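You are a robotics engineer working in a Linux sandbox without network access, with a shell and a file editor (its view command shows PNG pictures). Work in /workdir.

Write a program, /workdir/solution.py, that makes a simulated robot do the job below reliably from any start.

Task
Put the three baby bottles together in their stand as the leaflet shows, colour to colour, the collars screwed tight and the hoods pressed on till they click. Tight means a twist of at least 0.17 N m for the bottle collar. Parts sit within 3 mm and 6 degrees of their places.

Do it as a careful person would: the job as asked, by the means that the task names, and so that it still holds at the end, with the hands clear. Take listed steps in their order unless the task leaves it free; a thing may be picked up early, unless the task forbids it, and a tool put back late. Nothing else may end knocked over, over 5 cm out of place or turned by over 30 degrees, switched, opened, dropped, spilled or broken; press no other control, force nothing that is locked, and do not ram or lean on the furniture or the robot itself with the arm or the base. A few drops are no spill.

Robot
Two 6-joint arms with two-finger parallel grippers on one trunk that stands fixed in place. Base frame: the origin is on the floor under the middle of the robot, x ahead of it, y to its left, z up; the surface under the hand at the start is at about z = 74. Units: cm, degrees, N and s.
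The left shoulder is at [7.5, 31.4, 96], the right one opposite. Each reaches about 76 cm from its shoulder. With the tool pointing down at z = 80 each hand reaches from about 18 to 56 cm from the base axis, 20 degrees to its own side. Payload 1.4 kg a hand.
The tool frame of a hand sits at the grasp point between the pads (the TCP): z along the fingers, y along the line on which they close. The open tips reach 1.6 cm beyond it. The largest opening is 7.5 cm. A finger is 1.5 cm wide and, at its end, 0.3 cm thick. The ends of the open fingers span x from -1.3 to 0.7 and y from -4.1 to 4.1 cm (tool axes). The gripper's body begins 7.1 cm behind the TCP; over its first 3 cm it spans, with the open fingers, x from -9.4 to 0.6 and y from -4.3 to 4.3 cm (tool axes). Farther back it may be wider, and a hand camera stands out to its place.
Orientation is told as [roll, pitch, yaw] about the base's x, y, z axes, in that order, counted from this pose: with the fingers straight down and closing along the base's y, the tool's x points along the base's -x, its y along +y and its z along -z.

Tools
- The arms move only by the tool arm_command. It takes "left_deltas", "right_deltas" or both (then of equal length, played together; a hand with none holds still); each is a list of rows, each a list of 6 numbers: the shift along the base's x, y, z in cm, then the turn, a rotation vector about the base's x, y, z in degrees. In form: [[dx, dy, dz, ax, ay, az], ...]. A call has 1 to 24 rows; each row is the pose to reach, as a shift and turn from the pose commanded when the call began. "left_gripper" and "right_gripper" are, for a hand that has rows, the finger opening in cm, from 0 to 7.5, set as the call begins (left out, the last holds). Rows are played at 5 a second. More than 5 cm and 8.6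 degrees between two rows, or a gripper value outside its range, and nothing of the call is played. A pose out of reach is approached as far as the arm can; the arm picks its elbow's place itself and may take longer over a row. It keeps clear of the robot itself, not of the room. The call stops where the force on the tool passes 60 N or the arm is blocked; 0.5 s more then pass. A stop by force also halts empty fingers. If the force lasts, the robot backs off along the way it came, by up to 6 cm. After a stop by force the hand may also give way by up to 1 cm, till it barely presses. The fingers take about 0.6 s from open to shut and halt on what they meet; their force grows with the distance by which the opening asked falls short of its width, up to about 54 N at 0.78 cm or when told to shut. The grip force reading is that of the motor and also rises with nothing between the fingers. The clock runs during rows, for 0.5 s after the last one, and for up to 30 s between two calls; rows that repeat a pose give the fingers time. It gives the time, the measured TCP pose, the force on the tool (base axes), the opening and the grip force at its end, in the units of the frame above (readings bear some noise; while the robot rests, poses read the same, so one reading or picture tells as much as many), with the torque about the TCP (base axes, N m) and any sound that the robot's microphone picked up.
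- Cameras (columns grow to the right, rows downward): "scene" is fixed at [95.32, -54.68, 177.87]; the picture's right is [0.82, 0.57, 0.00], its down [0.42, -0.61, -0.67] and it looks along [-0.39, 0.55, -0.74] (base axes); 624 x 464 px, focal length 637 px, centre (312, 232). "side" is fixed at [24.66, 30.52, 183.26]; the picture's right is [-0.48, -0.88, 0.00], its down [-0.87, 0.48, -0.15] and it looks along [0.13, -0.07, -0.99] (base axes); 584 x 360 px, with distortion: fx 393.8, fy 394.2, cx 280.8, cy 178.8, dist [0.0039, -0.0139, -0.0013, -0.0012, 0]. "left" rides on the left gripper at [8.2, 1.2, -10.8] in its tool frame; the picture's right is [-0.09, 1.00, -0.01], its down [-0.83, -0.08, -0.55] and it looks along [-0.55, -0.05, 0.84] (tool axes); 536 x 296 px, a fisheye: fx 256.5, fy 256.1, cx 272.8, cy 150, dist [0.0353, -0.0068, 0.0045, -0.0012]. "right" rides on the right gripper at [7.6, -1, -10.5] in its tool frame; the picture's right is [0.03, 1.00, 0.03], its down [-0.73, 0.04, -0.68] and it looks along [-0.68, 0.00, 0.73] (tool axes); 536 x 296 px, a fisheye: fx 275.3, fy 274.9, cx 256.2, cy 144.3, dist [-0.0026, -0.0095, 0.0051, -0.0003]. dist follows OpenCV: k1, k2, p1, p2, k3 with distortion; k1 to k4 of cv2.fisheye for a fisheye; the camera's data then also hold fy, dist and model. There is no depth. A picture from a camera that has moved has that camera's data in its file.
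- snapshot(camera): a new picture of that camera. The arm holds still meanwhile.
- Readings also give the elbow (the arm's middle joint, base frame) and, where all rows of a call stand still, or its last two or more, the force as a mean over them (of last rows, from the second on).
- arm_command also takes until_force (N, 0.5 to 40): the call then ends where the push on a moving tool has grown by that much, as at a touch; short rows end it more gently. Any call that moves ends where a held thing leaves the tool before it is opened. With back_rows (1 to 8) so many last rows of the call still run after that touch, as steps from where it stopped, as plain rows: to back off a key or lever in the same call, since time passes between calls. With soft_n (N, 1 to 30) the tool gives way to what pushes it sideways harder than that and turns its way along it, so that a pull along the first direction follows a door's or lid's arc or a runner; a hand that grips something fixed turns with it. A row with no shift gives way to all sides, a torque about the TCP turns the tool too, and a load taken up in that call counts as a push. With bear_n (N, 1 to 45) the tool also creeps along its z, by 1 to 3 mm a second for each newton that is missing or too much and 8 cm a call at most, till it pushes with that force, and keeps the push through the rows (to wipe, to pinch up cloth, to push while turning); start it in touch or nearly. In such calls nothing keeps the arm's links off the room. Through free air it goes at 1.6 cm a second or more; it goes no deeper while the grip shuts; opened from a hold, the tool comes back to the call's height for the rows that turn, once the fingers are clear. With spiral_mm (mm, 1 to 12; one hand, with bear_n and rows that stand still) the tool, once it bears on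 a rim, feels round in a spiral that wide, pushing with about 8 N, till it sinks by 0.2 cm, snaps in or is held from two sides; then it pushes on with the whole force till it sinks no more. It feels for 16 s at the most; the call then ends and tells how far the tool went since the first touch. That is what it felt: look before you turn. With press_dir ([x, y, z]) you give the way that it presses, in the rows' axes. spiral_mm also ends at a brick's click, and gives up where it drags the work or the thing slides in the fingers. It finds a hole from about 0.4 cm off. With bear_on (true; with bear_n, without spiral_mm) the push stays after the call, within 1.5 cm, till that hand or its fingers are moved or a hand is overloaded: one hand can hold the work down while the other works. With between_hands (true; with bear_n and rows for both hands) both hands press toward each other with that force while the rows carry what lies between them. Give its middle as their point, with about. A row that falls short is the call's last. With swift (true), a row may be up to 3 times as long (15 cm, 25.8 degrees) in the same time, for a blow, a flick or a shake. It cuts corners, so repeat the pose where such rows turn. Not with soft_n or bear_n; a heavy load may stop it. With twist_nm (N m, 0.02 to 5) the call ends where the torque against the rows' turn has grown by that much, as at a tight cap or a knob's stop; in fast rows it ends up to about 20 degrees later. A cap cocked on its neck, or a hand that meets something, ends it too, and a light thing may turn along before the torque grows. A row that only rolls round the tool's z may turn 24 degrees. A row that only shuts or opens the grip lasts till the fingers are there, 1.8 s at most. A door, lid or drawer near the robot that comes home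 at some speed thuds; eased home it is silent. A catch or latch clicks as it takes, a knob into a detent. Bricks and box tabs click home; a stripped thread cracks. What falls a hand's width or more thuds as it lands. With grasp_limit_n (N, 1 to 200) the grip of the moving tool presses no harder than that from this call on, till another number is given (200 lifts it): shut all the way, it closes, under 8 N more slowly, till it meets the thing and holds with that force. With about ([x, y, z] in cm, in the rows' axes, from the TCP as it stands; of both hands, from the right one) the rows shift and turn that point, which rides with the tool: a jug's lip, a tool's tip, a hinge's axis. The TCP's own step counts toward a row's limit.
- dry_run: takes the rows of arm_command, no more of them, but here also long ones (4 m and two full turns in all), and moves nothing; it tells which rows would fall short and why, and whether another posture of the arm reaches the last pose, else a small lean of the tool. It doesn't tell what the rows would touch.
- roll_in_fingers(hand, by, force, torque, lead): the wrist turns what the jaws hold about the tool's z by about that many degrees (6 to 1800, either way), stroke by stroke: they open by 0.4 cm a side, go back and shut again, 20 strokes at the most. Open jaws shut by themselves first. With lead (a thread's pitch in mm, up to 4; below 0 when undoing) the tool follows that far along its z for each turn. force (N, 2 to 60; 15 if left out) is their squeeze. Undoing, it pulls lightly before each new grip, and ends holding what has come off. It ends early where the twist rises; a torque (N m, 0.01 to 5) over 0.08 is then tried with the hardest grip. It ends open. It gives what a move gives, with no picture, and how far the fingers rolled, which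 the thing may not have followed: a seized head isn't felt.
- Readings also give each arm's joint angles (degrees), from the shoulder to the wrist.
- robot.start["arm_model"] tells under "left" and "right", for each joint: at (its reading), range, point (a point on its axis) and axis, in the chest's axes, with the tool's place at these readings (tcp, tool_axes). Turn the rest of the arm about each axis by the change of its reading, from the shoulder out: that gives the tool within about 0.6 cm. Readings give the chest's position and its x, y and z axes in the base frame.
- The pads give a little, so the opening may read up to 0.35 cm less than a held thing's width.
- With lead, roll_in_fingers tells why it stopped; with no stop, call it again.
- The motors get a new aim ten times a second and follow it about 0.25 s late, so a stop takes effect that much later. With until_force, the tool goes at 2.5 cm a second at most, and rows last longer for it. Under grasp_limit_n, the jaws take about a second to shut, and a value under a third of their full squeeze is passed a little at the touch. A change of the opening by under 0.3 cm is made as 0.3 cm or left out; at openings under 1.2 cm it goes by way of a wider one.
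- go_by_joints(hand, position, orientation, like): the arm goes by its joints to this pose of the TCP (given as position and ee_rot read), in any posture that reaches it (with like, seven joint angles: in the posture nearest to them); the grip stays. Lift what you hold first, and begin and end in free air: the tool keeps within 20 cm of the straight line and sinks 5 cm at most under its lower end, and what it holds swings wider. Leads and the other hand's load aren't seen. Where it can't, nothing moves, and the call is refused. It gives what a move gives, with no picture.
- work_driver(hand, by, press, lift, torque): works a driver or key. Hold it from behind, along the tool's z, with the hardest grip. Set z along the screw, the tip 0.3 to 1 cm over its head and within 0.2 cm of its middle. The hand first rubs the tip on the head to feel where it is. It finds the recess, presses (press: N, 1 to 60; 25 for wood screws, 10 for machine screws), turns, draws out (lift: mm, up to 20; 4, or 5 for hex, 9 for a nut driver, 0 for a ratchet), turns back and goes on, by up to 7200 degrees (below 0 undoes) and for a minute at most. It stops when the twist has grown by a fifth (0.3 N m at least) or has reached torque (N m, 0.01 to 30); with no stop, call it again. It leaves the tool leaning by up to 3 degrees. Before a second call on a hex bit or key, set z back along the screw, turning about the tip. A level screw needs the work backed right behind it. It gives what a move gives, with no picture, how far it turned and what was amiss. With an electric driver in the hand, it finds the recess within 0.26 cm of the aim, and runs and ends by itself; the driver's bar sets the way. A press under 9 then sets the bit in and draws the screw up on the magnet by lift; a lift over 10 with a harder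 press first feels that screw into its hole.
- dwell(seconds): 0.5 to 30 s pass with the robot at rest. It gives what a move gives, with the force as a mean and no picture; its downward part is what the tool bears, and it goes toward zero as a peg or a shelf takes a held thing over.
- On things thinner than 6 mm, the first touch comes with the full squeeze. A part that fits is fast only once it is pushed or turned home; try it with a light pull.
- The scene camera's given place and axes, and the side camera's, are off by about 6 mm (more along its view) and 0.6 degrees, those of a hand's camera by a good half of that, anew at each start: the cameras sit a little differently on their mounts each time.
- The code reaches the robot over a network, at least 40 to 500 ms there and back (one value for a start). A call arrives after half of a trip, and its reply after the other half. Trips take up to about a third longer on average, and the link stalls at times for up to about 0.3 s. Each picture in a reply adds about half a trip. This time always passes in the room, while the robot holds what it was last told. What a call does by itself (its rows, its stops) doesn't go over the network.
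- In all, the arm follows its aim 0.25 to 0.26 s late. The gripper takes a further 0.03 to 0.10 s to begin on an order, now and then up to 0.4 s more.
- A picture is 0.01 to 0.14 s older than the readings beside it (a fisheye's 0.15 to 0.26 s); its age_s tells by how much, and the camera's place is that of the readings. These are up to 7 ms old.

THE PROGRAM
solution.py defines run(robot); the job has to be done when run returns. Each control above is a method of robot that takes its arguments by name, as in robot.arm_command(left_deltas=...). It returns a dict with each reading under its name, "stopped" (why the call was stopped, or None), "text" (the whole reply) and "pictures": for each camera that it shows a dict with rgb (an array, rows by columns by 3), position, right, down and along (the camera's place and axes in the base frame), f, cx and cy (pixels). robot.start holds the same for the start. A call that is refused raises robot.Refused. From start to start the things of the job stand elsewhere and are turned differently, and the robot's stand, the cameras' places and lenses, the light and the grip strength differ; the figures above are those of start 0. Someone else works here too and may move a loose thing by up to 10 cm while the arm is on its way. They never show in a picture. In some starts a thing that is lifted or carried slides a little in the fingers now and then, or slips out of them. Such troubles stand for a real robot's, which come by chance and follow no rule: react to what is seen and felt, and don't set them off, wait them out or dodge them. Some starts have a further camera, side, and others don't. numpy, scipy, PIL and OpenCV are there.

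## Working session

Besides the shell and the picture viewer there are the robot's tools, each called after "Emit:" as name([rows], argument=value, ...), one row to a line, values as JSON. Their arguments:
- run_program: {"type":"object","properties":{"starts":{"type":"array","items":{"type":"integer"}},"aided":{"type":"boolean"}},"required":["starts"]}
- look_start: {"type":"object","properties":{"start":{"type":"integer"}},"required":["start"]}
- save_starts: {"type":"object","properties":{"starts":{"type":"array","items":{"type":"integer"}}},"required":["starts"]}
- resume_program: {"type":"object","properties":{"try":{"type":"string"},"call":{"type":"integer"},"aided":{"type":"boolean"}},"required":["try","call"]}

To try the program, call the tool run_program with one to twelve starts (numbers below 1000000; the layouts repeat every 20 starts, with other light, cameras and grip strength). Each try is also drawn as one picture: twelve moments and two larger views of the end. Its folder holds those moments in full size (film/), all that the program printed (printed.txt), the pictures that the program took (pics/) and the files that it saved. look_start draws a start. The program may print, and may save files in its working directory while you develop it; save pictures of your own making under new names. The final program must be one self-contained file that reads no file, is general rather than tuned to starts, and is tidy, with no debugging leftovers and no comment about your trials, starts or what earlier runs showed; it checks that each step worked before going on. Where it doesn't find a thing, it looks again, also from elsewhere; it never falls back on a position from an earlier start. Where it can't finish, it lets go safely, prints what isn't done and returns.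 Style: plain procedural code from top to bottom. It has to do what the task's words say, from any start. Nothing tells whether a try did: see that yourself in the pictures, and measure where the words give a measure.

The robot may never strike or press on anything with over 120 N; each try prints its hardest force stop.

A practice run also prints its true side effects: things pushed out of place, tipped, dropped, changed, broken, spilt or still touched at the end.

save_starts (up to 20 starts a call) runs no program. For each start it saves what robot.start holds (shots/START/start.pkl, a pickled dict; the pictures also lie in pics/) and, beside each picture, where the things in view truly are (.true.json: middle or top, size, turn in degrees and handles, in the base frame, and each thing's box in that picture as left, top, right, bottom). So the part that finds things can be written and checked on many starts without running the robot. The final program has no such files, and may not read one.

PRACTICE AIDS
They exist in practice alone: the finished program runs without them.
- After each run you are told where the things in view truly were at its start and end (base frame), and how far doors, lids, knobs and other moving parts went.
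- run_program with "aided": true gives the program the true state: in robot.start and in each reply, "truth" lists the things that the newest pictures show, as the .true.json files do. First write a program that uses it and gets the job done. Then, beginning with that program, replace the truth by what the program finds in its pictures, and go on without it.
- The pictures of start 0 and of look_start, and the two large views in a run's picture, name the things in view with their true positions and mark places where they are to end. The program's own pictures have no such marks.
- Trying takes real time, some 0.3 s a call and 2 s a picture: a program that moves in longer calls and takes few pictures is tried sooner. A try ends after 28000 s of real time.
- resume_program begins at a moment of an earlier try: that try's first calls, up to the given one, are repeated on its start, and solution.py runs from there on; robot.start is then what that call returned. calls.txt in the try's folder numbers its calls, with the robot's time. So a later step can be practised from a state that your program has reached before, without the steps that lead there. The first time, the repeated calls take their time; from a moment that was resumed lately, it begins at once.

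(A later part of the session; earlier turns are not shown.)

```bash
cd /workdir && cat src/a_head.py src/b_kin.py src/c_move.py
```

```text
"""Put three baby bottles together in their stand.

Frames: the robot is commanded in its base frame.  Everything else is worked out
in the table frame, which has the base frame's axes and z = 0 on the table top.
Lengths are in cm; angles are in radians unless a name or a comment says degrees.
"""
import copy
import itertools

import cv2
import numpy as np
from scipy.linalg import block_diag
from scipy.spatial.transform import Rotation

HANDS = ("left", "right")
OTHER = {"left": "right", "right": "left"}
COLOURS = ("green", "yellow", "pink")
UP = np.array([0.0, 0.0, 1.0])

# ---------------------------------------------------------------- the arms

TABLE_HEIGHT = 74.0
SHOULDER = {"left": np.array([6.0, 30.0, 96.0]), "right": np.array([6.0, -30.0, 96.0])}
TOOL_DOWN = np.diag([-1.0, 1.0, -1.0])
WRIST_TO_TCP = np.array([4.4, 0.0, 16.635])
# Joints: swivel, shoulder, elbow, wrist pitch, wrist side, roll.
LOWER = np.radians([-140, -88, 25, -88, -88, -118])
UPPER = np.radians([140, 118, 175, 88, 88, 118])
DEAD_BAND = np.radians([0.2, 0.65, 0.6, 0.55, 0.5, 0.4])
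SLIP = np.radians([0.24, 0.42, 0.4, 0.42, 0.36, 0.3])  # how far a joint jumps when it breaks loose
STIFFNESS = np.array([80.0, 80.0, 80.0, 10.0, 10.0, 10.0])  # N m per radian
PLAY_WIDTH = np.radians(0.17)
SHOULDER_ONLY = np.array([0, 1, 0, 0, 0, 0])

# Sections of a finger: tool z, how far it reaches along tool x, its inner and its outer face.
FINGER = np.array([[1.55, -0.5, 0.01, 0.17], [0.65, -1.4, 0.01, 0.33], [-0.5, -2.4, 0.04, 0.53],
                   [-1.5, -3.25, 0.11, 0.7], [-5.35, -8.2, 0.3, 2.35], [-6.15, -9.4, 0.3, 2.35]])
FINGER_BACK = 0.75
PAD = np.array([-0.1, 0.0, 0.8])  # where a held part's axis crosses the pads, in the tool frame
# Opposite corners of the beam that the arms stand on, and of their two columns.
BODY = np.array([[[-12, -42, 8.5], [17, 42, 15.5]], [[0, 23.5, 15], [13.3, 36.5, 27]], [[0, -36.5, 15], [13.3, -23.5, 27]]])

# High poses, as swivel (degrees), distance from the shoulder, pitch and twist (degrees), and height if not the usual.
PARK = {"left": (35, 26, 5, 0, 26.5), "right": (-25, 26, 5, 0, 26.5)}
SURVEY = {"left": [(40, 19, 20, -20), (62, 22, -3, 0), (50, 34, 10, 20), (30, 28, 0, -20), (24, 37, 5, -20),
                   (20, 19, -5, -20), (10, 28, 20, -20), (0, 37, 15, -20), (0, 17, 20, 0), (-10, 28, 0, 20),
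                   (-20, 37, 5, 20), (-30, 45, 15, -20), (-30, 28, 25, 20), (-20, 19, 22, 20)],
          "right": [(10, 25, 22, 20), (20, 17, 15, 0), (20, 37, 10, 20), (40, 28, 5, -20), (40, 20, 20, -20)]}

# What makes the true hand differ from the read one; the pictures estimate all of it.
BASE, OFFSET, SAG, PLAY, DRIFT, MOUNT = (slice(k, k + 6) for k in range(0, 36, 6))
CALIBRATION = np.r_[0, 0, -0.25, np.radians([0, -0.85, 0]),
                    np.radians([0, 0, 0.5, 0, 0, 0]),
                    np.radians([0, 0.05, -0.05, 0.55, 0.9, 0]),
                    np.radians([0.15, 0.05, 0.03, 0.03, 0.1, 0.05]),
                    np.zeros(12)]
CALIBRATION_SD = np.r_[1.0, 0.3, 0.3, np.radians([0.2, 0.35, 0.05]),
                       np.radians([0.5, 0.45, 0.6, 2.5, 1.9, 2.5]),
                       np.radians([0, 0.03, 0.12, 0.2, 0.3, 0]),
                       np.radians([0.03, 0.03, 0.02, 0.02, 0.03, 0.02]),
                       np.radians([0.04, 0.05, 0.05, 0.07, 0.07, 0.07]),
                       0.32, 0.24, 0.4, np.radians([0.3, 0.3, 0.3])]

# ---------------------------------------------------------------- the parts

# Half outlines (radius, height) of the round parts, from the bottom up.
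PROFILE = {
    "bottle": np.array([[0, 0], [2.26, 0], [2.46, 0.33], [2.54, 3.0], [2.55, 8.2], [2.49, 9.04], [2.28, 9.7],
                        [1.84, 10.4], [1.77, 12.22], [0, 12.22]]),
    "vent": np.array([[0, -8.55], [0.43, -8.55], [0.48, -3.1], [1.42, -0.85], [1.42, -0.03], [1.77, -0.03],
                      [1.77, 0.15], [0.89, 0.15], [0.89, 1.26], [0.73, 1.38], [0, 1.38]]),
    "teat": np.array([[0, -0.02], [1.78, -0.02], [1.77, 0.2], [1.3, 0.21], [1.32, 1.26], [1.19, 1.76],
                      [0.55, 2.61], [0.53, 3.03], [0.54, 3.51], [0.37, 3.74], [0, 3.8]]),
    "collar": np.array([[0, 0], [2.25, 0], [2.28, 1.1], [2.17, 1.48], [1.99, 2.06], [0, 2.06]]),
    "hood": np.array([[0, 0], [2.28, 0], [2.29, 2.42], [2.22, 3.19], [2.14, 3.77], [1.9, 4.22],
                      [1.68, 4.53], [1.21, 4.71], [0, 4.8]]),
}
# Further circles that show on a part: radius, height, and whether they lie on its top.
MARKINGS = {"bottle": [(2.56, 2.97, False), (2.55, 3.32, False), (2.55, 7.42, False), (2.55, 8.5, False),
                       (1.53, 12.22, True)],
            "vent": [(0.37, 1.38, True)], "teat": [], "collar": [(1.41, 2.06, True)], "hood": []}
# The parts as stacks of cylinders (radius, bottom, top), for keeping clear of them.
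SOLID = {"bottle": [(2.55, 0, 9.7), (1.9, 0, 12.2)], "vent": [(1.76, -0.8, 0.15), (0.84, -8.55, 1.35)],
         "teat": [(1.77, 0, 0.2), (1.34, 0, 1.9), (0.7, 0, 3.8)], "collar": [(2.28, 0, 2.1)],
         "hood": [(2.31, 0, 4.8)]}
STAND_SIZE = np.array([13.52, 4.51, 3.33])  # half length, half width, height
RACK_SIZE = np.array([11.0, 2.6, 10.0])
HOLE_PITCH, HOLE_RADIUS = 8.5, 2.59

# For the search: the part of the table to go through, the heights of what doesn't stand on the table itself,
# and the circles (radius, height) that show each kind's colour.
WORK_AREA = np.array([[16, -42], [76, 82]])
REST = {"vent": RACK_SIZE[2] + 0.05, "hole": STAND_SIZE[2]}
PAINT = {"collar": (2.1, 1.7), "hood": (2.0, 4.0), "teat": (1.0, 2.0), "bottle": (2.56, 7.95), "vent": (0.89, 0.6),
         "hole": (0, 0)}
SHADE = {"green": "green", "yellow": "yellow", "pink": "pink", "tan": "yellow"}
LEAST_LIKENESS = {"collar": 0.45, "hood": 0.45, "teat": 0.43, "bottle": 0.28, "vent": 0.36, "hole": 0.45}

VOTE = {True: 1, None: 0, False: -1}  # a picture bears a thing out, doesn't tell, or denies it
BLUR = 0.3  # pixels by which an outline may seem larger or smaller than it is

# The leaflet's order, and each part's height once it is in its place.
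SEAT = {"bottle": 0.78, "vent": 13.0, "teat": 13.17, "collar": 11.62, "hood": 12.95}
# Heights of a part over its place: where it arrives, where it must be centred, where it has entered, where it ends.
WAY_DOWN = {"bottle": (4.4, 2.5, 2.1, 0.1), "vent": (9.6, 0.4, 0.2, 0.2), "teat": (3.0, 0.9, 0.7, 0.7),
            "collar": (6.4, 1.7, 1.2, 0.5), "hood": (5.2, 0.6, 0.3, 0.3)}
STUCK = {"bottle": 0.8, "vent": 0.9, "teat": 2.5, "collar": 0.9, "hood": 0.5}  # a part that stays higher has met a rim
ASIDE = np.array([0, -0.15, 0.15, -0.3, 0.3])  # how far ahead of its place a part is aimed, attempt by attempt
# Per kind: the fingertips' height on the part, the opening that it reads there,
# the opening to come with, and the squeeze in N.
GRIP = {"bottle": (7.0, 4.95, 7.5, 14), "vent": (0.35, 1.75, 4.0, 6), "teat": (0.6, 2.66, 4.5, 5),
        "collar": (0.3, 4.51, 6.2, 200), "hood": (1.2, 4.52, 6.4, 15)}
DEEP_GRIP = -0.45  # the fingertips' height on a collar that is on its bottle
SOFT = ("vent", "teat", "hood")  # the jaws squash these
SMALL = ("teat", "collar", "hood")  # these are too squat to topple
MOST_PITCH = {"bottle": 54, "vent": 58, "teat": 30, "collar": 22, "hood": 38}  # degrees, for putting a part in its place
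EMPTY = 0.6  # jaws that shut to less than this hold nothing
ROUND_TEAT = 2.3  # the opening at which a held teat is round enough to go over the vent
THREAD, THREAD_LEAD = 560, 0.29 / 360  # degrees that run a collar down, and cm for each
TIGHT = 0.5  # N m as the wrist reads it, friction included; well over what the collar needs

# The link to the robot with its newest reading, each arm's state, the things on the table,
# the fixed boxes to keep clear of, the parts in each hole, the covariance of all estimates, and the steps done.
LINK = {}
ARM = {}
THINGS = []
BOXES = {}
STACKS = {}
BELIEF = {}
DONE = set()


class Trouble(Exception):
    """A step could not be done."""

# ================================================================ geometry

def turn(vector):
    """Rotation matrix of a rotation vector."""
    return cv2.Rodrigues(np.asarray(vector, float))[0]


def turn_vector(matrix):
    return Rotation.from_matrix(matrix).as_rotvec()


def about(axis, angle):
    """Rotation matrix about the x, y or z axis (0, 1, 2)."""
    return turn(np.eye(3)[axis] * angle)


def unit(vector):
    return vector / (np.linalg.norm(vector, axis=-1, keepdims=True) + 1e-12)


def tool_axes(yaw, pitch):
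    """Tool axes with level jaws, the fingers leaning forward by pitch from straight down."""
    return about(2, yaw) @ about(1, -pitch) @ TOOL_DOWN


def bearing(hand, point):
    return np.arctan2(point[1] - SHOULDER[hand][1], point[0] - SHOULDER[hand][0])


# ================================================================ kinematics

def chain(hand, q):
    """Joint places and axes, the TCP and the tool axes in the base frame."""
    swivel = about(2, q[0])
    upper = swivel @ about(1, q[1])
    fore = upper @ about(1, q[2] - np.pi / 2)
    wrist = fore @ about(1, q[3] - np.pi / 2)
    palm = wrist @ about(0, q[4])
    tool = palm @ about(2, q[5]) @ TOOL_DOWN
    links = [SHOULDER[hand], swivel @ [2, 0, 0], upper @ [0, 0, 26.4], fore @ [24.5, 0, 6],
             wrist @ [0, 0, -7.395], np.zeros(3)]
    places = np.cumsum(links, axis=0)
    axes = np.array([UP, swivel[:, 1], swivel[:, 1], swivel[:, 1], wrist[:, 0], palm[:, 2]])
    return places, axes, places[5] + tool @ WRIST_TO_TCP, tool


def forward(hand, q):
    return chain(hand, q)[2:]


def inverse(hand, point, axes):
    """Joint angles for a pose in the base frame, or None beyond the arm's length."""
    wrist = point - axes @ WRIST_TO_TCP - SHOULDER[hand]
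    swivel = np.arctan2(wrist[1], wrist[0])
    m = about(2, -swivel) @ axes @ TOOL_DOWN
    pitch = np.arctan2(m[0, 2], m[2, 2])
    x = np.hypot(wrist[0], wrist[1]) - 2 + 7.395 * np.sin(pitch)
    z = wrist[2] + 7.395 * np.cos(pitch)
    fore = np.hypot(24.5, 6)
    cosine = (x * x + z * z - 26.4 ** 2 - fore ** 2) / (2 * 26.4 * fore)
    if abs(cosine) > 1:
        return None
    bend = np.arccos(cosine)
    shoulder = np.arctan2(x, z) - np.arctan2(fore * np.sin(bend), 26.4 + fore * cosine)
    elbow = bend + np.arctan2(6, 24.5)
    return np.array([swivel, shoulder, elbow, pitch - shoulder - elbow + np.pi,
                     np.arcsin(np.clip(-m[1, 2], -1, 1)), np.arctan2(m[1, 0], m[1, 1])])


def jacobian(hand, q):
    """Motion of the TCP (metres, radians) per radian of each joint."""
    places, axes, tcp, _ = chain(hand, q)
    return np.vstack([np.cross(axes, tcp - places).T / 100, axes.T])


def weight_torques(hand, q):
    """Roughly what the arm's own weight puts on each joint, in N m."""
    places, axes, _, tool = chain(hand, q)
    centres = np.array([places[0], places[1:3].mean(0), places[2:4].mean(0),
                        0.3 * places[3] + 0.7 * places[4], places[4] + tool @ [0, 0, 2],
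                        places[4] + tool @ [1, 0, 8]])
    weights = -0.098 * np.array([0, 1.2, 0.9, 0.45, 0.4, 0.6])[:, None] * UP
    return np.array([axes[j] @ np.cross(centres[j:] - places[j], weights[j:]).sum(0)
                     for j in range(6)])


def joint_errors(cal, torques, play):
    return cal[OFFSET] + cal[SAG] * torques + cal[PLAY] * play + cal[DRIFT]


def true_hand(hand, cal, q, torques, play):
    """The TCP and tool axes in the table frame, for joints that read q."""
    point, axes = forward(hand, q + joint_errors(cal, torques, play))
    lean = turn(cal[BASE][3:])
    return (SHOULDER[hand] + cal[BASE][:3] - TABLE_HEIGHT * UP + lean @ (point - SHOULDER[hand]),
            lean @ axes)


def hand_pose(hand):
    arm = ARM[hand]
    return true_hand(hand, arm["cal"], arm["q"], weight_torques(hand, arm["q"]), arm["play"])


def joints_for(hand, point, axes, margin=0.03):
    """What the joints must read for a pose in the table frame; None if it is out of reach."""
    cal = ARM[hand]["cal"]
    back = turn(-cal[BASE][3:])
    origin = SHOULDER[hand] + cal[BASE][:3] - TABLE_HEIGHT * UP
    q = inverse(hand, SHOULDER[hand] + back @ (point - origin), back @ axes)
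    if q is None:
        return None
    q = q - joint_errors(cal, weight_torques(hand, q), 0.0)
    return q if np.all(q > LOWER + margin) and np.all(q < UPPER - margin) else None


# ================================================================ moving

def take_reading(reply):
    """Note the newest reading, and follow each joint's play and drift."""
    LINK["now"] = reply
    LINK["clicked"] |= any(sound in str(reply.get("heard")) for sound in ("snap", "click"))
    for hand, arm in ARM.items():
        axes = Rotation.from_euler("xyz", reply[hand + "_ee_rot"], degrees=True).as_matrix()
        q = inverse(hand, np.array(reply[hand + "_position"], float), axes @ TOOL_DOWN)
        if q is None:
            continue
        step = q - arm["q"]
        step[np.abs(step) < np.radians(0.02)] = 0
        arm["q"] = q
        arm["play"] = np.clip(arm["play"] - step / PLAY_WIDTH, -1, 1)
        keep = np.exp(-np.sqrt(np.abs(step) / np.radians(8)))
        rows = arm["index"][DRIFT]
        cov = BELIEF["cov"]
        arm["cal"][DRIFT] *= keep
        cov[rows] *= keep[:, None]
        cov[:, rows] *= keep
        cov[rows, rows] += (1 - keep ** 2) * CALIBRATION_SD[DRIFT] ** 2


def jaw_width(hand):
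    return LINK["now"][hand + "_gripper_width"]


def wrench(hand):
    return np.r_[LINK["now"][hand + "_force"], LINK["now"][hand + "_moment"]]


def anchor(hand):
    """After a call that ended early: make the motors aim at the very pose that they read."""
    now, robot = LINK["now"], LINK["robot"]
    ARM[hand]["aim"] = ARM[hand]["q"]
    try:
        take_reading(robot.go_by_joints(hand=hand, position=now[hand + "_position"],
                                        orientation=now[hand + "_ee_rot"], like=now[hand + "_joint angles"]))
    except robot.Refused:
        pass


def play_aims(hand, aims, opening=None, **options):
    """Send the motors' aim through these joint angles, one row each."""
    arm = ARM[hand]
    for first in range(0, len(aims), 24):
        part = aims[first:first + 24]
        point, axes = forward(hand, arm["aim"])
        rows = []
        for aim in part:
            row_point, row_axes = forward(hand, aim)
            rows.append(np.r_[row_point - point, np.degrees(turn_vector(row_axes @ axes.T))].tolist())
        order = {hand + "_deltas": rows, **options}
        if opening is not None:
            order[hand + "_gripper"] = float(opening)
        reply = LINK["robot"].arm_command(**order)
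        take_reading(reply)
        arm["aim"] = np.array(part[-1])
        if reply["stopped"] or any("out of reach" in key for key in reply):
            for each in HANDS:
                anchor(each)
            raise Trouble(reply["stopped"] or "the %s arm fell short of a pose" % hand)


def in_rows(hand, waypoints, speed, start=None):
    """Rows from the present aim, or from start, through these joint angles, at most speed cm apart."""
    rows, last = [], ARM[hand]["aim"] if start is None else start
    for goal in waypoints:
        count = 1
        while True:
            steps = np.linspace(last, goal, count + 1)
            poses = [forward(hand, q) for q in steps]
            worst = max(max(np.linalg.norm(b[0] - a[0]) / speed,
                            np.linalg.norm(turn_vector(b[1] @ a[1].T)) / np.radians(7.5))
                        for a, b in zip(poses, poses[1:]))
            if worst <= 1:
                break
            count = max(count + 1, int(count * worst))
        rows += list(steps[1:])
        last = goal
    return rows


def line_joints(hand, start, goal, spacing):
    """Joint angles along the straight line between two poses; None if it leaves the reach."""
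    twist = turn_vector(goal[1] @ start[1].T)
    length = max(np.linalg.norm(goal[0] - start[0]) / spacing, np.linalg.norm(twist) / np.radians(6.5))
    count = max(1, int(np.ceil(length)))
    path = [joints_for(hand, start[0] + k * (goal[0] - start[0]), turn(k * twist) @ start[1],
                       0.03 if k == 1 else 0.01) for k in np.linspace(0, 1, count + 1)[1:]]
    return None if any(q is None for q in path) else path


def with_lead(hand, path, share=0.75):
    """Aims that lead each moving joint by its friction and its play, so that it keeps to the path."""
    arm = ARM[hand]
    slack = arm["cal"][PLAY]
    last, side, aims = arm["q"] + slack * arm["play"], np.zeros(6), []
    for q in path:
        moves = np.abs(q - last) > np.radians(0.05)
        side = np.where(moves, np.sign(q - last), side)
        last = np.where(moves, q, last)
        aims.append(np.where(side == 0, arm["q"], q + side * (slack + share * DEAD_BAND)))
    return aims


def follow(hand, path, opening=None):
    play_aims(hand, in_rows(hand, with_lead(hand, path), 4.8), opening)


def eased_aim(hand):
    """The present aim, taken back so far that no joint is about to slip."""
    arm = ARM[hand]
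    return arm["q"] + np.clip(arm["aim"] - arm["q"], -0.4 * DEAD_BAND, 0.4 * DEAD_BAND)


def settle(hand, point, axes, within, lever=PAD, movable=1):
    """Bring the point that rides at lever from the TCP to its place, by the fewest slips of the joints."""
    arm, goal = ARM[hand], joints_for(hand, point, axes, 0.0)
    if goal is None:
        return
    motion = jacobian(hand, goal).T
    effect = np.c_[(100 * motion[:, :3] + np.cross(motion[:, 3:], axes @ lever)) * [1, 1, 0.5], 2.5 * motion[:, 3:]]
    for nudge in range(14):
        slack = arm["cal"][PLAY]
        miss = (goal - arm["q"] - slack * arm["play"]) * movable
        nearest = np.round((miss + slack * (np.sign(miss) + arm["play"])) / SLIP)
        slips = np.array(list(itertools.product(*({0, n - 1, n, n + 1} for n in nearest)))) * movable
        moves = slips * SLIP + slack * (np.clip(arm["play"] - slips * SLIP / PLAY_WIDTH, -1, 1) - arm["play"])
        best = slips[np.argmin(np.linalg.norm((moves - miss) @ effect, axis=1) + 0.012 * (slips != 0).sum(1))]
        if np.linalg.norm(miss @ effect) <= within * (1 + nudge / 12) or not best.any():
            return
        side = np.sign(best)
        lead = np.clip((arm["aim"] - arm["q"]) * side + 0.45 * SLIP, 0.85 * DEAD_BAND, 2.5 * DEAD_BAND)
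        aim = np.where(best == 0, eased_aim(hand), arm["q"] + side * (lead - SLIP) + best * SLIP)
        play_aims(hand, in_rows(hand, [np.clip(aim, LOWER, UPPER)], 0.8))


def swung_up(hand, point, axes, height):
    """The pose from which the shoulder alone lowers the hand by this height to the given one."""
    q = joints_for(hand, point, axes)
    if q is None:
        raise Trouble("the %s hand cannot reach a pose" % hand)
    q = q + SHOULDER_ONLY * height / (100 * jacobian(hand, q)[2, 1])
    return true_hand(hand, ARM[hand]["cal"], q, weight_torques(hand, q), 0.0)


def go(hand, point, axes, speed=3.5, within=None, opening=None, lever=PAD):
    """Move the hand in a straight line; with within, end that close to the pose."""
    path = line_joints(hand, hand_pose(hand), (point, axes), speed)
    if path is None:
        raise Trouble("the %s hand cannot reach a pose" % hand)
    follow(hand, path, opening)
    if within is not None:
        settle(hand, point, axes, within, lever)


def climb(hand, pose, height, spacing, pull=0):
    """Joint angles from a pose on, straight up by height and toward the shoulder by pull, and by more where the reach ends."""
    point, axes = pose
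    inward, more, path = unit((SHOULDER[hand] - point) * [1, 1, 0]), 0, []
    for share in np.linspace(0, 1, 1 + int(np.ceil(np.hypot(height, pull) / spacing))):
        for trial in np.arange(more, more + 6, 0.4):
            q = joints_for(hand, point + share * height * UP + (share * pull + trial) * inward, axes, 0.01)
            if q is not None:
                more = trial
                path.append(q)
                break
    return path


def rise(hand, height):
    follow(hand, climb(hand, hand_pose(hand), height, 1.5)[1:])


def set_jaws(hand, opening, force=200):
    """Open or shut the jaws. A soft part's first touch may end the call, which is then made again."""
    rows = 5 if opening else 8 if force >= 8 else 14
    for _ in range(3):
        try:
            return play_aims(hand, in_rows(hand, [eased_aim(hand)] * rows, 2.0), opening, grasp_limit_n=force)
        except Trouble:
            pass
    raise Trouble("the %s jaws do not come to rest" % hand)


def bearing_down(hand, q, force):
    """The aim that makes the hand at q push down with this force."""
    return q - jacobian(hand, q)[2] * force / STIFFNESS


def press(hand, force):
    """Push down where the hand is; a force of zero lets the arm relax."""
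    play_aims(hand, in_rows(hand, [bearing_down(hand, ARM[hand]["q"], force)], 0.8))
```

```bash
cd /workdir && cat src/d_see.py
```

```text
# ================================================================ pictures

def project(shot, points):
    """Pixels of points given in a hand camera's frame."""
    radius = np.hypot(points[..., 0], points[..., 1]) + 1e-9
    angle = np.arctan2(radius, points[..., 2])
    scale = angle * np.polyval(np.r_[shot["dist"][::-1], 1], angle ** 2) / radius
    return points[..., :2] * scale[..., None] * [shot["f"], shot["fy"]] + [shot["cx"], shot["cy"]]


def rays(shot, pixels):
    """Unit rays of pixels, in a hand camera's frame."""
    plane = (np.asarray(pixels, float) - [shot["cx"], shot["cy"]]) / [shot["f"], shot["fy"]]
    bent = np.linalg.norm(plane, axis=-1, keepdims=True) + 1e-9
    angle = bent
    for _ in range(5):
        angle = bent / np.polyval(np.r_[shot["dist"][::-1], 1], angle ** 2)
    return np.concatenate([plane / bent * np.sin(angle), np.cos(angle)], axis=-1)


def sample(image, pixels):
    flat = pixels.astype(np.float32).reshape(len(pixels), -1, 2)
    values = cv2.remap(image, flat[..., 0], flat[..., 1], cv2.INTER_LINEAR,
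                       borderMode=cv2.BORDER_REPLICATE)
    return values.reshape(pixels.shape[:-1] + image.shape[2:])


def picture_pose(picture):
    u, _, v = np.linalg.svd(np.c_[picture["right"], picture["down"], picture["along"]])
    return np.array(picture["position"], float), u @ v


def take_shot(hand):
    """A picture of a hand's camera, with the arm's state when it was taken."""
    arm = ARM[hand]
    shot = dict(LINK["robot"].snapshot(camera=hand)["pictures"][hand])
    place, axes = picture_pose(shot)
    tool = axes @ arm["mount"][1].T
    q = inverse(hand, place - tool @ arm["mount"][0], tool)
    q = arm["q"] if q is None else q
    shot.update(hand=hand, q=q, torques=weight_torques(hand, q), play=arm["play"].copy(),
                opening=jaw_width(hand))
    return develop(shot)


def develop(shot):
    """Add the colour and edge images that the fits work on."""
    lab = cv2.cvtColor(shot["rgb"].astype(np.float32) / 255, cv2.COLOR_RGB2Lab)
    smooth = cv2.GaussianBlur(lab * np.float32([0.8, 1, 1]), (0, 0), 0.7)
    gx = cv2.Scharr(smooth, cv2.CV_32F, 1, 0) / 32
    gy = cv2.Scharr(smooth, cv2.CV_32F, 0, 1) / 32
    xx, yy, xy = (gx * gx).sum(2), (gy * gy).sum(2), (gx * gy).sum(2)
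    grain = cv2.GaussianBlur(np.dstack([xx - yy, 2 * xy]) / (xx + yy + 4)[..., None], (0, 0), 0.8)
    shot.update(lab=lab, smooth=smooth, grain=grain, free=free_view(shot))
    return shot


def camera_pose(shot, holder=None, cal=None):
    """The camera's place and axes: in the table frame, or in its own hand's if that is the holder."""
    arm = ARM[shot["hand"]]
    cal = arm["cal"] if cal is None else cal
    place = arm["mount"][0] + cal[MOUNT][:3]
    axes = turn(cal[MOUNT][3:]) @ arm["mount"][1]
    if holder:
        return place, axes
    point, tool = true_hand(shot["hand"], cal, shot["q"], shot["torques"], shot["play"])
    return point + tool @ place, tool @ axes


def camera_jacobian(shot, holder):
    """Shift and turn of the camera per unit of each calibration value."""
    key = ("jacobian", holder)
    if key not in shot:
        cal = ARM[shot["hand"]]["cal"]
        place, axes = camera_pose(shot, holder)
        columns = []
        for change in np.eye(len(cal)) * 1e-4:
            new_place, new_axes = camera_pose(shot, holder, cal + change)
            spin = new_axes @ axes.T
            columns.append(np.r_[new_place - place, spin[2, 1], spin[0, 2], spin[1, 0]] / 1e-4)
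        shot[key] = np.array(columns).T
    return shot[key]


def free_view(shot):
    """Where the picture is not taken up by the hand itself."""
    place, axes = camera_pose(shot, shot["hand"])
    taken = np.zeros(shot["rgb"].shape[:2], np.uint8)
    for corners in hand_hulls(shot["opening"]):
        share = np.linspace(0, 1, 9)[:, None, None, None]
        points = (corners[:, None] * share + corners[None] * (1 - share)).reshape(-1, 3)
        pixels = np.round(project(shot, (points - place) @ axes)).astype(np.int32)
        cv2.fillConvexPoly(taken, cv2.convexHull(pixels), 1)
    taken = cv2.dilate(taken, np.ones((5, 5), np.uint8))
    taken[:4] = taken[-4:] = taken[:, :4] = taken[:, -4:] = 1
    return taken == 0


def in_view(shot, points):
    """Which points in the camera's frame are in the picture and not behind the hand."""
    pixels = np.clip(np.round(project(shot, points)), 0, np.array(shot["free"].shape[::-1]) - 1).astype(int)
    return shot["free"][pixels[..., 1], pixels[..., 0]] & (unit(points)[..., 2] > 0.52)


def hand_hulls(opening):
    """Corners of the fingers' sections and of the gripper's body, in the tool frame."""
    hulls = []
    for side, pair in itertools.product((-1, 1), zip(FINGER, FINGER[1:])):
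        hulls.append(np.array([[x, side * (opening / 2 + y), z] for z, far, *faces in pair
                               for x in (FINGER_BACK, far) for y in faces]))
    wide = max(opening / 2 + FINGER[-1, 3], 4.3)
    return hulls + [np.array(list(itertools.product((-9.4, FINGER_BACK), (-wide, wide), (-11, -6.1))))]


# ================================================================ outlines of the parts

def circle(radius, height, step):
    """Points of a level circle, their tangents and their outward directions."""
    count = max(12, int(2 * np.pi * radius / step))
    angles = (np.arange(count) + 0.5) * 2 * np.pi / count
    out = np.c_[np.cos(angles), np.sin(angles), np.zeros(count)]
    return out * radius + height * UP, np.cross(UP, out), out


def hidden_by(profile, points, eye, grow):
    """Which points a round part hides from the eye; all in that part's frame."""
    low, high = profile[:, 1].min(), profile[:, 1].max()
    reach = np.hypot(profile[:, 0].max(), (high - low) / 2)
    towards = eye - points
    distance = np.linalg.norm(towards, axis=1, keepdims=True)
    towards = towards / distance
    nearest = ((UP * (low + high) / 2 - points) * towards).sum(1, keepdims=True)
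    along = np.clip(nearest + np.linspace(-reach, reach, int(reach * 12)), 0.05, distance)
    probes = points[:, None] + along[..., None] * towards[:, None]
    wall = np.interp(probes[..., 2], profile[1:-1, 1], profile[1:-1, 0])
    return ((probes[..., 2] > low - grow) & (probes[..., 2] < high + grow)
            & (np.hypot(probes[..., 0], probes[..., 1]) < wall + grow)).any(1)


def round_outline(kind, eye, step):
    """Points, tangents and outward normals of the edges that the eye sees on a round part."""
    profile = PROFILE[kind]
    edges = np.diff(profile, axis=0)
    normals = unit(np.c_[edges[:, 1], -edges[:, 0]])
    away, side = np.hypot(eye[0], eye[1]) + 1e-9, np.arctan2(eye[1], eye[0])
    pieces = []
    for k, ((radius, height), edge, normal) in enumerate(zip(profile, edges, normals)):
        cosine = (radius * normal[0] - normal[1] * (eye[2] - height)) / (normal[0] * away + 1e-9)
        if abs(cosine) < 1:
            for angle in (side + np.arccos(cosine), side - np.arccos(cosine)):
                out = np.array([np.cos(angle), np.sin(angle), 0])
                start, run = radius * out + height * UP, edge[0] * out + edge[1] * UP
                count = int(np.linalg.norm(np.cross(run, unit(eye - start))) / step + 0.5)
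                share = (np.arange(count)[:, None] + 0.5) / max(count, 1)
                pieces.append((start + share * run, np.tile(unit(run), (count, 1)),
                               np.tile(normal[0] * out + normal[1] * UP, (count, 1))))
        if k and edges[k - 1, 0] * edge[1] > edges[k - 1, 1] * edge[0]:
            points, tangents, out = circle(radius, height, step)
            below, above = (n[0] * out + n[1] * UP for n in (normals[k - 1], normal))
            a, b = (((eye - points) * n).sum(1, keepdims=True) for n in (below, above))
            rim = (a * b < 0)[:, 0]
            pieces.append((points[rim], tangents[rim], unit(below * abs(b) + above * abs(a))[rim]))
    for radius, height, on_top in MARKINGS[kind]:
        points, tangents, out = circle(radius, height, step)
        shown = (unit(eye - points) * (UP if on_top else out)).sum(1) > 0.2
        pieces.append((points[shown], tangents[shown], out[shown]))
    points, tangents, out = (np.concatenate(column) for column in zip(*pieces))
    shown = ~hidden_by(profile, points, eye, -0.05)
    return points[shown], tangents[shown], out[shown]


def stand_outline(eye, step):
    """The rims of the stand's holes and its outline."""
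    pieces = []
    for k in (-1, 0, 1):
        points, tangents, out = circle(HOLE_RADIUS, STAND_SIZE[2], step)
        pieces.append((points + [k * HOLE_PITCH, 0, 0], tangents, out))
    for axis, sign in itertools.product((0, 1), (-1, 1)):
        out, along = sign * np.eye(3)[axis], np.eye(3)[1 - axis]
        places = np.arange(0.4 - STAND_SIZE[1 - axis], STAND_SIZE[1 - axis] - 0.3, 1.5 * step)[:, None]
        height = 0 if eye @ out > STAND_SIZE[axis] else STAND_SIZE[2]
        pieces.append((out * STAND_SIZE[axis] + places * along + height * UP,
                       np.tile(along, (len(places), 1)), np.tile(out, (len(places), 1))))
    return [np.concatenate(column) for column in zip(*pieces)]


def finger_outline(opening):
    """The outer edge, the tip and the inner edge of both open fingers, in the tool frame."""
    pieces = []
    for side in (-1, 1):
        outer = [[FINGER_BACK, side * (opening / 2 + y), z] for z, _, _, y in FINGER[:5]]
        inner = [[far, side * (opening / 2 + y), z] for z, far, y, _ in FINGER[:4]]
        tip = [FINGER_BACK, side * opening / 2, FINGER[0, 0]]
        for line, out in ((outer, side), ([tip] + inner, -side)):
            for start, end in zip(np.array(line), np.array(line[1:])):
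                count = max(1, int(np.linalg.norm(end - start) / 0.15))
                share = (np.arange(count)[:, None] + 0.5) / count
                pieces.append((start + share * (end - start), np.tile(unit(end - start), (count, 1)),
                               np.tile([0.0, out, 0.0], (count, 1))))
    return [np.concatenate(column) for column in zip(*pieces)]


def seen_from(shot, thing):
    """A thing's origin and axes in the camera's frame; the jaws may have squashed the axes."""
    place, axes = camera_pose(shot, thing["holder"])
    return axes.T @ (thing["at"] - place), axes.T @ np.diag([1, thing["squash"], 1]) @ thing["axes"]


def in_sight(shot, things):
    """The things that could show in this picture, each with its pose in the camera's frame."""
    return [(thing, *seen_from(shot, thing)) for thing in things
            if thing["shown"] and thing["holder"] in (None, shot["hand"])]


def behind_boxes(shot, points):
    """Which points, in the camera's frame, the stand or the rack hides."""
    place, axes = camera_pose(shot)
    hidden = np.zeros(len(points), bool)
    for origin, box_axes, low, high in BOXES.values():
        eye, towards = (place - origin) @ box_axes, points @ axes.T @ box_axes + 1e-9
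        crossings = np.sort([(low + 0.5 - eye) / towards, (high - 0.5 - eye) / towards], axis=0)
        hidden |= np.maximum(crossings[0].max(1), 0) < np.minimum(crossings[1].min(1), 1)
    return hidden


def visible_edges(shot, thing, origin, axes, others):
    """A thing's unhidden edges in the camera's frame, and the share of its outline that they are."""
    eye = -np.linalg.solve(axes, origin)
    step = 2.5 * np.linalg.norm(origin + 2 * axes[:, 2]) / shot["f"]
    points, tangents, out = (stand_outline(eye, step) if thing["kind"] == "stand"
                             else round_outline(thing["kind"], eye, step))
    hung = thing["kind"] == "vent" and not thing["holder"] and thing["at"][2] > 5
    shown = points[:, 2] >= (0 if hung else -np.inf)
    total = max(shown.sum(), 1)
    points, tangents, out = points @ axes.T + origin, tangents @ axes.T, out @ axes.T
    shown &= in_view(shot, points) & ~behind_boxes(shot, points)
    for other, other_origin, other_axes in others:
        if other is thing or other["kind"] == "stand" or not shown.any():
            continue
        profile = PROFILE[other["kind"]]
        middle = other_origin + other_axes[:, 2] * (profile[0, 1] + profile[-1, 1]) / 2
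        near = shown & (np.linalg.norm(np.cross(unit(points), middle), axis=1) < np.ptp(profile[:, 1]) / 2 + 3)
        if near.any():
            into = np.linalg.inv(other_axes)
            shown[near] = ~hidden_by(profile, (points[near] - other_origin) @ into.T, -into @ other_origin, 0.1)
    return points[shown], tangents[shown], out[shown], shown.sum() / total


# ================================================================ fitting outlines to pictures

def edge_pixels(shot, points, tangents, out):
    """Pixels of edge points, the edges' outward normals, and the pixels moved per cm."""
    pixels = project(shot, points)
    slopes = (project(shot, points[:, None] + np.eye(3) * 1e-3) - pixels[:, None]) / 1e-3
    normals = unit(np.einsum("nij,ni->nj", slopes, tangents)[:, ::-1] * [1, -1])
    across = np.einsum("nij,nj->ni", slopes, normals)
    sign = np.where((across * out).sum(1) < 0, -1, 1)[:, None]
    return pixels, normals * sign, across * sign


def best_shift(shot, pixels, normals, spread):
    """The shift of an outline, within its expected spread, that lays it best on the picture's edges."""
    reach = int(min(3 * np.sqrt(np.linalg.eigvalsh(spread)[1]) + 1, 36))
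    stride = 1 + reach // 14
    grid = np.arange(-(reach // stride), reach // stride + 1) * stride
    shifts = np.stack(np.meshgrid(grid, grid), -1).reshape(-1, 2)
    some = slice(None, None, 1 + len(pixels) // 90)
    nx, ny = normals[some].T
    grain = sample(shot["grain"], pixels[some, None] + shifts)
    score = np.einsum("nsk,kn->s", grain, np.array([nx * nx - ny * ny, 2 * nx * ny])) / len(nx)
    unlikely = np.einsum("si,ij,sj->s", shifts, np.linalg.inv(spread + np.eye(2)), shifts)
    return shifts[np.argmax(score - 0.012 * unlikely)]


def find_edges(shot, pixels, normals, reach):
    """Along each normal: the offset of the likeliest edge and its weight."""
    offsets = np.arange(-reach - 1, reach + 1.01, 0.5)
    values = sample(shot["smooth"], pixels[:, None] + offsets[:, None] * normals[:, None])
    slope = np.linalg.norm(values[:, 2:] - values[:, :-2], axis=2)
    before, middle, after, offsets = slope[:, :-2], slope[:, 1:-1], slope[:, 2:], offsets[2:-2]
    merit = np.where((middle >= before) & (middle > after), middle * np.exp(-0.5 * (offsets / reach) ** 2), 0)
    best = (np.arange(len(pixels)), merit.argmax(1))
    bend = np.minimum((before - 2 * middle + after)[best], -1e-6)
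    strength = middle[best] * (merit[best] > 0)
    inner, outer = (values[best[0], np.clip(best[1] + 2 + side, 0, len(offsets) + 3), 0] for side in (-4, 4))
    bloom = 0.85 * (inner - outer) / (inner + outer + 8)  # the brighter side seems to reach farther
    return (offsets[best[1]] + np.clip(0.25 * (before - after)[best] / bend, -0.5, 0.5) - bloom,
            strength ** 2 / (strength ** 2 + 6))


def fit_edges(shot, edges, origin, cov, softness=1e-4):
    """Fit edges to the picture, given the covariance of their shift and turn about origin.

    Blur may make the outline seem larger, and a soft thing may be stretched along the jaws' line; both are fitted too.
    Gives the shift and turn, the information on them, the stretch, and the share of the edges that matched.
    """
    points, tangents, out = edges
    prior = np.linalg.inv(block_diag(cov + np.eye(6) * 1e-9, BLUR ** 2, softness ** 2))
    arms, jaws = points - origin, ARM[shot["hand"]]["mount"][1][1]
    stretch = np.outer(arms @ jaws, jaws)
    centre = points.mean(0)
    slopes = (project(shot, centre + np.eye(3) * 1e-3) - project(shot, centre)).T / 1e-3
    lever = slopes @ np.c_[np.eye(3), np.cross(np.eye(3), centre - origin).T]
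    trust = min(1.0, 30 / len(points)) / 0.35 ** 2
    change = np.zeros(8)
    pixels, normals, _ = edge_pixels(shot, points, tangents, out)
    spread = lever @ cov @ lever.T
    if np.trace(spread) > 0.7:
        shift = best_shift(shot, pixels, normals, spread)
        change[:6] = cov @ lever.T @ np.linalg.solve(spread + 0.1 * np.eye(2), shift)
    for reach in (3.0, 2.5, 2.0, 1.5) if np.trace(spread) > 0.7 else (2.0, 1.5):
        spin = turn(change[3:6]).T
        turned = (arms + change[7] * stretch) @ spin
        pixels, normals, across = edge_pixels(shot, origin + change[:3] + turned, tangents @ spin, out @ spin)
        pixels += change[6] * normals
        miss, weight = find_edges(shot, pixels, normals, reach)
        rows = np.c_[across, np.cross(turned, across), np.ones(len(miss)), (across * stretch).sum(1)]
        step = np.zeros(8)
        for _ in range(3):
            robust = trust * weight / (1 + ((miss - rows @ step) / (0.35 * reach)) ** 2)
            information = rows.T @ (rows * robust[:, None])
            step = np.linalg.solve(information + prior, rows.T @ (robust * miss) - prior @ change)
        change = change + step
    nx, ny = normals.T
    grain = sample(shot["grain"], pixels)
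    aligned = grain[:, 0] * (nx * nx - ny * ny) + grain[:, 1] * 2 * nx * ny
    matched = (np.abs(miss - rows @ step) < 0.9) & (aligned > 0.15)
    glare = ~matched & (sample(shot["lab"], pixels)[:, 0] > 94)
    information = information[:6, :6] - information[:6, 6:] @ np.linalg.solve((information + prior)[6:, 6:], information[6:, :6])
    return change[:6], information, change[7], matched.sum() / max((~glare).sum(), 0.6 * len(glare))


# ================================================================ the estimate

def new_rows(count):
    size = len(BELIEF["cov"])
    BELIEF["cov"] = np.pad(BELIEF["cov"], (0, count))
    return np.arange(size, size + count)


def forget(rows, deviations):
    """Make these values independent of all else, and uncertain by so much."""
    cov = BELIEF["cov"]
    cov[rows] = 0
    cov[:, rows] = 0
    cov[rows, rows] = np.square(deviations)


def put_thing(thing, at, axes, deviations, holder=None):
    """Say where a thing is taken to be: on the table's frame, or riding in a hand's."""
    thing.update(at=np.array(at, float), axes=axes, holder=holder, shown=True, squash=1, softness=1e-4, usual=0)
    forget(thing["index"], deviations)


def loosen(things, pivot, deviations, axes=np.eye(3)):
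    """Allow for these things having shifted along these axes, and turned about them at the pivot, as one."""
    rows = np.concatenate([thing["index"] for thing in things])
    motion = np.vstack([np.block([[axes, np.cross(axes.T, thing["at"] - pivot).T],
                                  [np.zeros((3, 3)), axes]]) for thing in things]) * deviations
    BELIEF["cov"][np.ix_(rows, rows)] += motion @ motion.T


def sensitivity(shot, thing):
    """The rows of the estimate that a thing's look depends on, and how it moves with them."""
    place, axes = camera_pose(shot, thing["holder"])
    camera = camera_jacobian(shot, thing["holder"])
    moved = np.vstack([camera[:3] + np.cross(camera[3:].T, thing["at"] - place).T, camera[3:]])
    rows, slopes = ARM[shot["hand"]]["index"], -moved
    if "index" in thing:
        rows, slopes = np.r_[rows, thing["index"]], np.c_[slopes, np.eye(6)]
    return rows, np.kron(np.eye(2), axes.T) @ slopes


def absorb(rows, slopes, change, information):
    """Kalman update of arms and things with one fitted outline."""
    cov = BELIEF["cov"]
    link = cov[:, rows] @ slopes.T
    spread = slopes @ link[rows] + np.eye(6) * 1e-9
    step = link @ np.linalg.solve(spread, change)
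    cov -= link @ np.linalg.solve(np.eye(6) + information @ spread, information) @ link.T
    cov[:] = (cov + cov.T) / 2
    for arm in ARM.values():
        arm["cal"] += step[arm["index"]]
    for thing in THINGS:
        part = step[thing["index"]]
        thing["at"] = thing["at"] + part[:3]
        thing["axes"] = turn(part[3:]) @ thing["axes"]


def observe(shot, thing):
    """Fit one thing and learn from it. True if it is there, False if not, None if the picture doesn't tell."""
    origin, axes = seen_from(shot, thing)
    if unit(origin + 2 * axes[:, 2])[2] < 0.3:
        return None
    *edges, share = visible_edges(shot, thing, origin, axes, in_sight(shot, THINGS))
    if len(edges[0]) < 14 or share < (0.1 if thing["holder"] else 0.25):
        return None
    rows, slopes = sensitivity(shot, thing)
    cov = slopes @ BELIEF["cov"][np.ix_(rows, rows)] @ slopes.T
    change, information, stretch, match = fit_edges(shot, edges, origin, cov, thing["softness"])
    if match < 0.6 and not thing["holder"]:
        doubt = np.zeros(len(rows))
        doubt[DRIFT], doubt[-6:-4] = (4 * CALIBRATION_SD[DRIFT]) ** 2, 0.1 ** 2
        wider = fit_edges(shot, edges, origin, cov + slopes * doubt @ slopes.T)
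        if wider[-1] > max(0.7, match + 0.25):
            BELIEF["cov"][rows, rows] += doubt
            change, information, stretch, match = wider
    thing["match"] = match
    if match < (0.45 if thing["kind"] == "bottle" or thing["holder"] else 0.55):
        return False if share > 0.6 and match < 0.33 else None
    absorb(rows, slopes, change, information * (0.3 if thing["kind"] == "bottle" else 1))
    thing["squash"] *= 1 + stretch
    return True


def observe_fingers(shot):
    """Learn how the camera sits on the hand from where the open fingers show."""
    fingers = {"kind": "fingers", "at": np.zeros(3), "axes": np.eye(3), "holder": shot["hand"], "squash": 1}
    origin, axes = seen_from(shot, fingers)
    points, tangents, out = (column @ axes.T for column in finger_outline(shot["opening"]))
    rows, slopes = sensitivity(shot, fingers)
    cov = slopes @ BELIEF["cov"][np.ix_(rows, rows)] @ slopes.T
    fits = []
    for depth in (0, -1, 1, -2, 2):
        shift = unit(origin) * depth * np.sqrt(unit(origin) @ cov[:3, :3] @ unit(origin))
        change, information, _, match = fit_edges(shot, (points + origin + shift, tangents, out), origin + shift, cov)
        fits.append((match, change + np.r_[shift, 0, 0, 0], information))
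    match, change, information = max(fits, key=lambda fit: fit[0])
    if match > 0.7:
        absorb(rows, slopes, change, information)
        shot["free"] = free_view(shot)


def look(hand, shot=None):
    """Take a picture and bring the estimate up to date with it."""
    shot = shot or take_shot(hand)
    order = sorted(in_sight(shot, THINGS), key=lambda seen: (
        seen[0]["kind"] == "bottle", np.trace(BELIEF["cov"][np.ix_(seen[0]["index"], seen[0]["index"])]) > 0.1,
        seen[0]["kind"] != "stand", np.linalg.norm(seen[1])))
    for thing in THINGS:
        thing.update(seen=None, match=0)
    for thing, _, _ in order:
        thing["seen"] = observe(shot, thing)
        if thing["kind"] == "stand":
            BOXES["stand"] = (thing["at"], thing["axes"], STAND_SIZE * [-1, -1, 0], STAND_SIZE)
    return shot


def begin(robot):
    """Set up the arms' state from the first reading, and list the things in the order to search for them."""
    start = robot.start
    for state in (LINK, ARM, THINGS, BOXES, STACKS, DONE):
        state.clear()
    LINK.update(robot=robot, clicked=False, surveys=0)
    STACKS.update({colour: [] for colour in COLOURS})
    BELIEF["cov"] = np.zeros((0, 0))
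    for hand in HANDS:
        point = np.array(start[hand + "_position"], float)
        tool = Rotation.from_euler("xyz", start[hand + "_ee_rot"], degrees=True).as_matrix() @ TOOL_DOWN
        place, axes = picture_pose(start["pictures"][hand])
        q = inverse(hand, point, tool)
        ARM[hand] = {"q": q, "aim": q, "open": 7.5, "play": np.zeros(6), "cal": CALIBRATION.copy(),
                     "index": new_rows(len(CALIBRATION)),
                     "mount": (tool.T @ (place - point), tool.T @ axes)}
        forget(ARM[hand]["index"], CALIBRATION_SD)
    heights = [arm["index"][2] for arm in ARM.values()]
    BELIEF["cov"][np.ix_(heights, heights)] += 0.8 ** 2  # the table's height is shared by both arms
    for kind, colour in [*itertools.product(("collar", "hood", "teat", "bottle", "vent"), COLOURS), ("stand", "tan")]:
        THINGS.append({"kind": kind, "colour": "tan" if kind == "teat" else colour, "index": new_rows(6),
                       "at": np.zeros(3), "axes": np.eye(3), "holder": None, "shown": False,
                       "grasp_yaws": [], "seat_yaws": [], "spots": []})
    take_reading(start)
```

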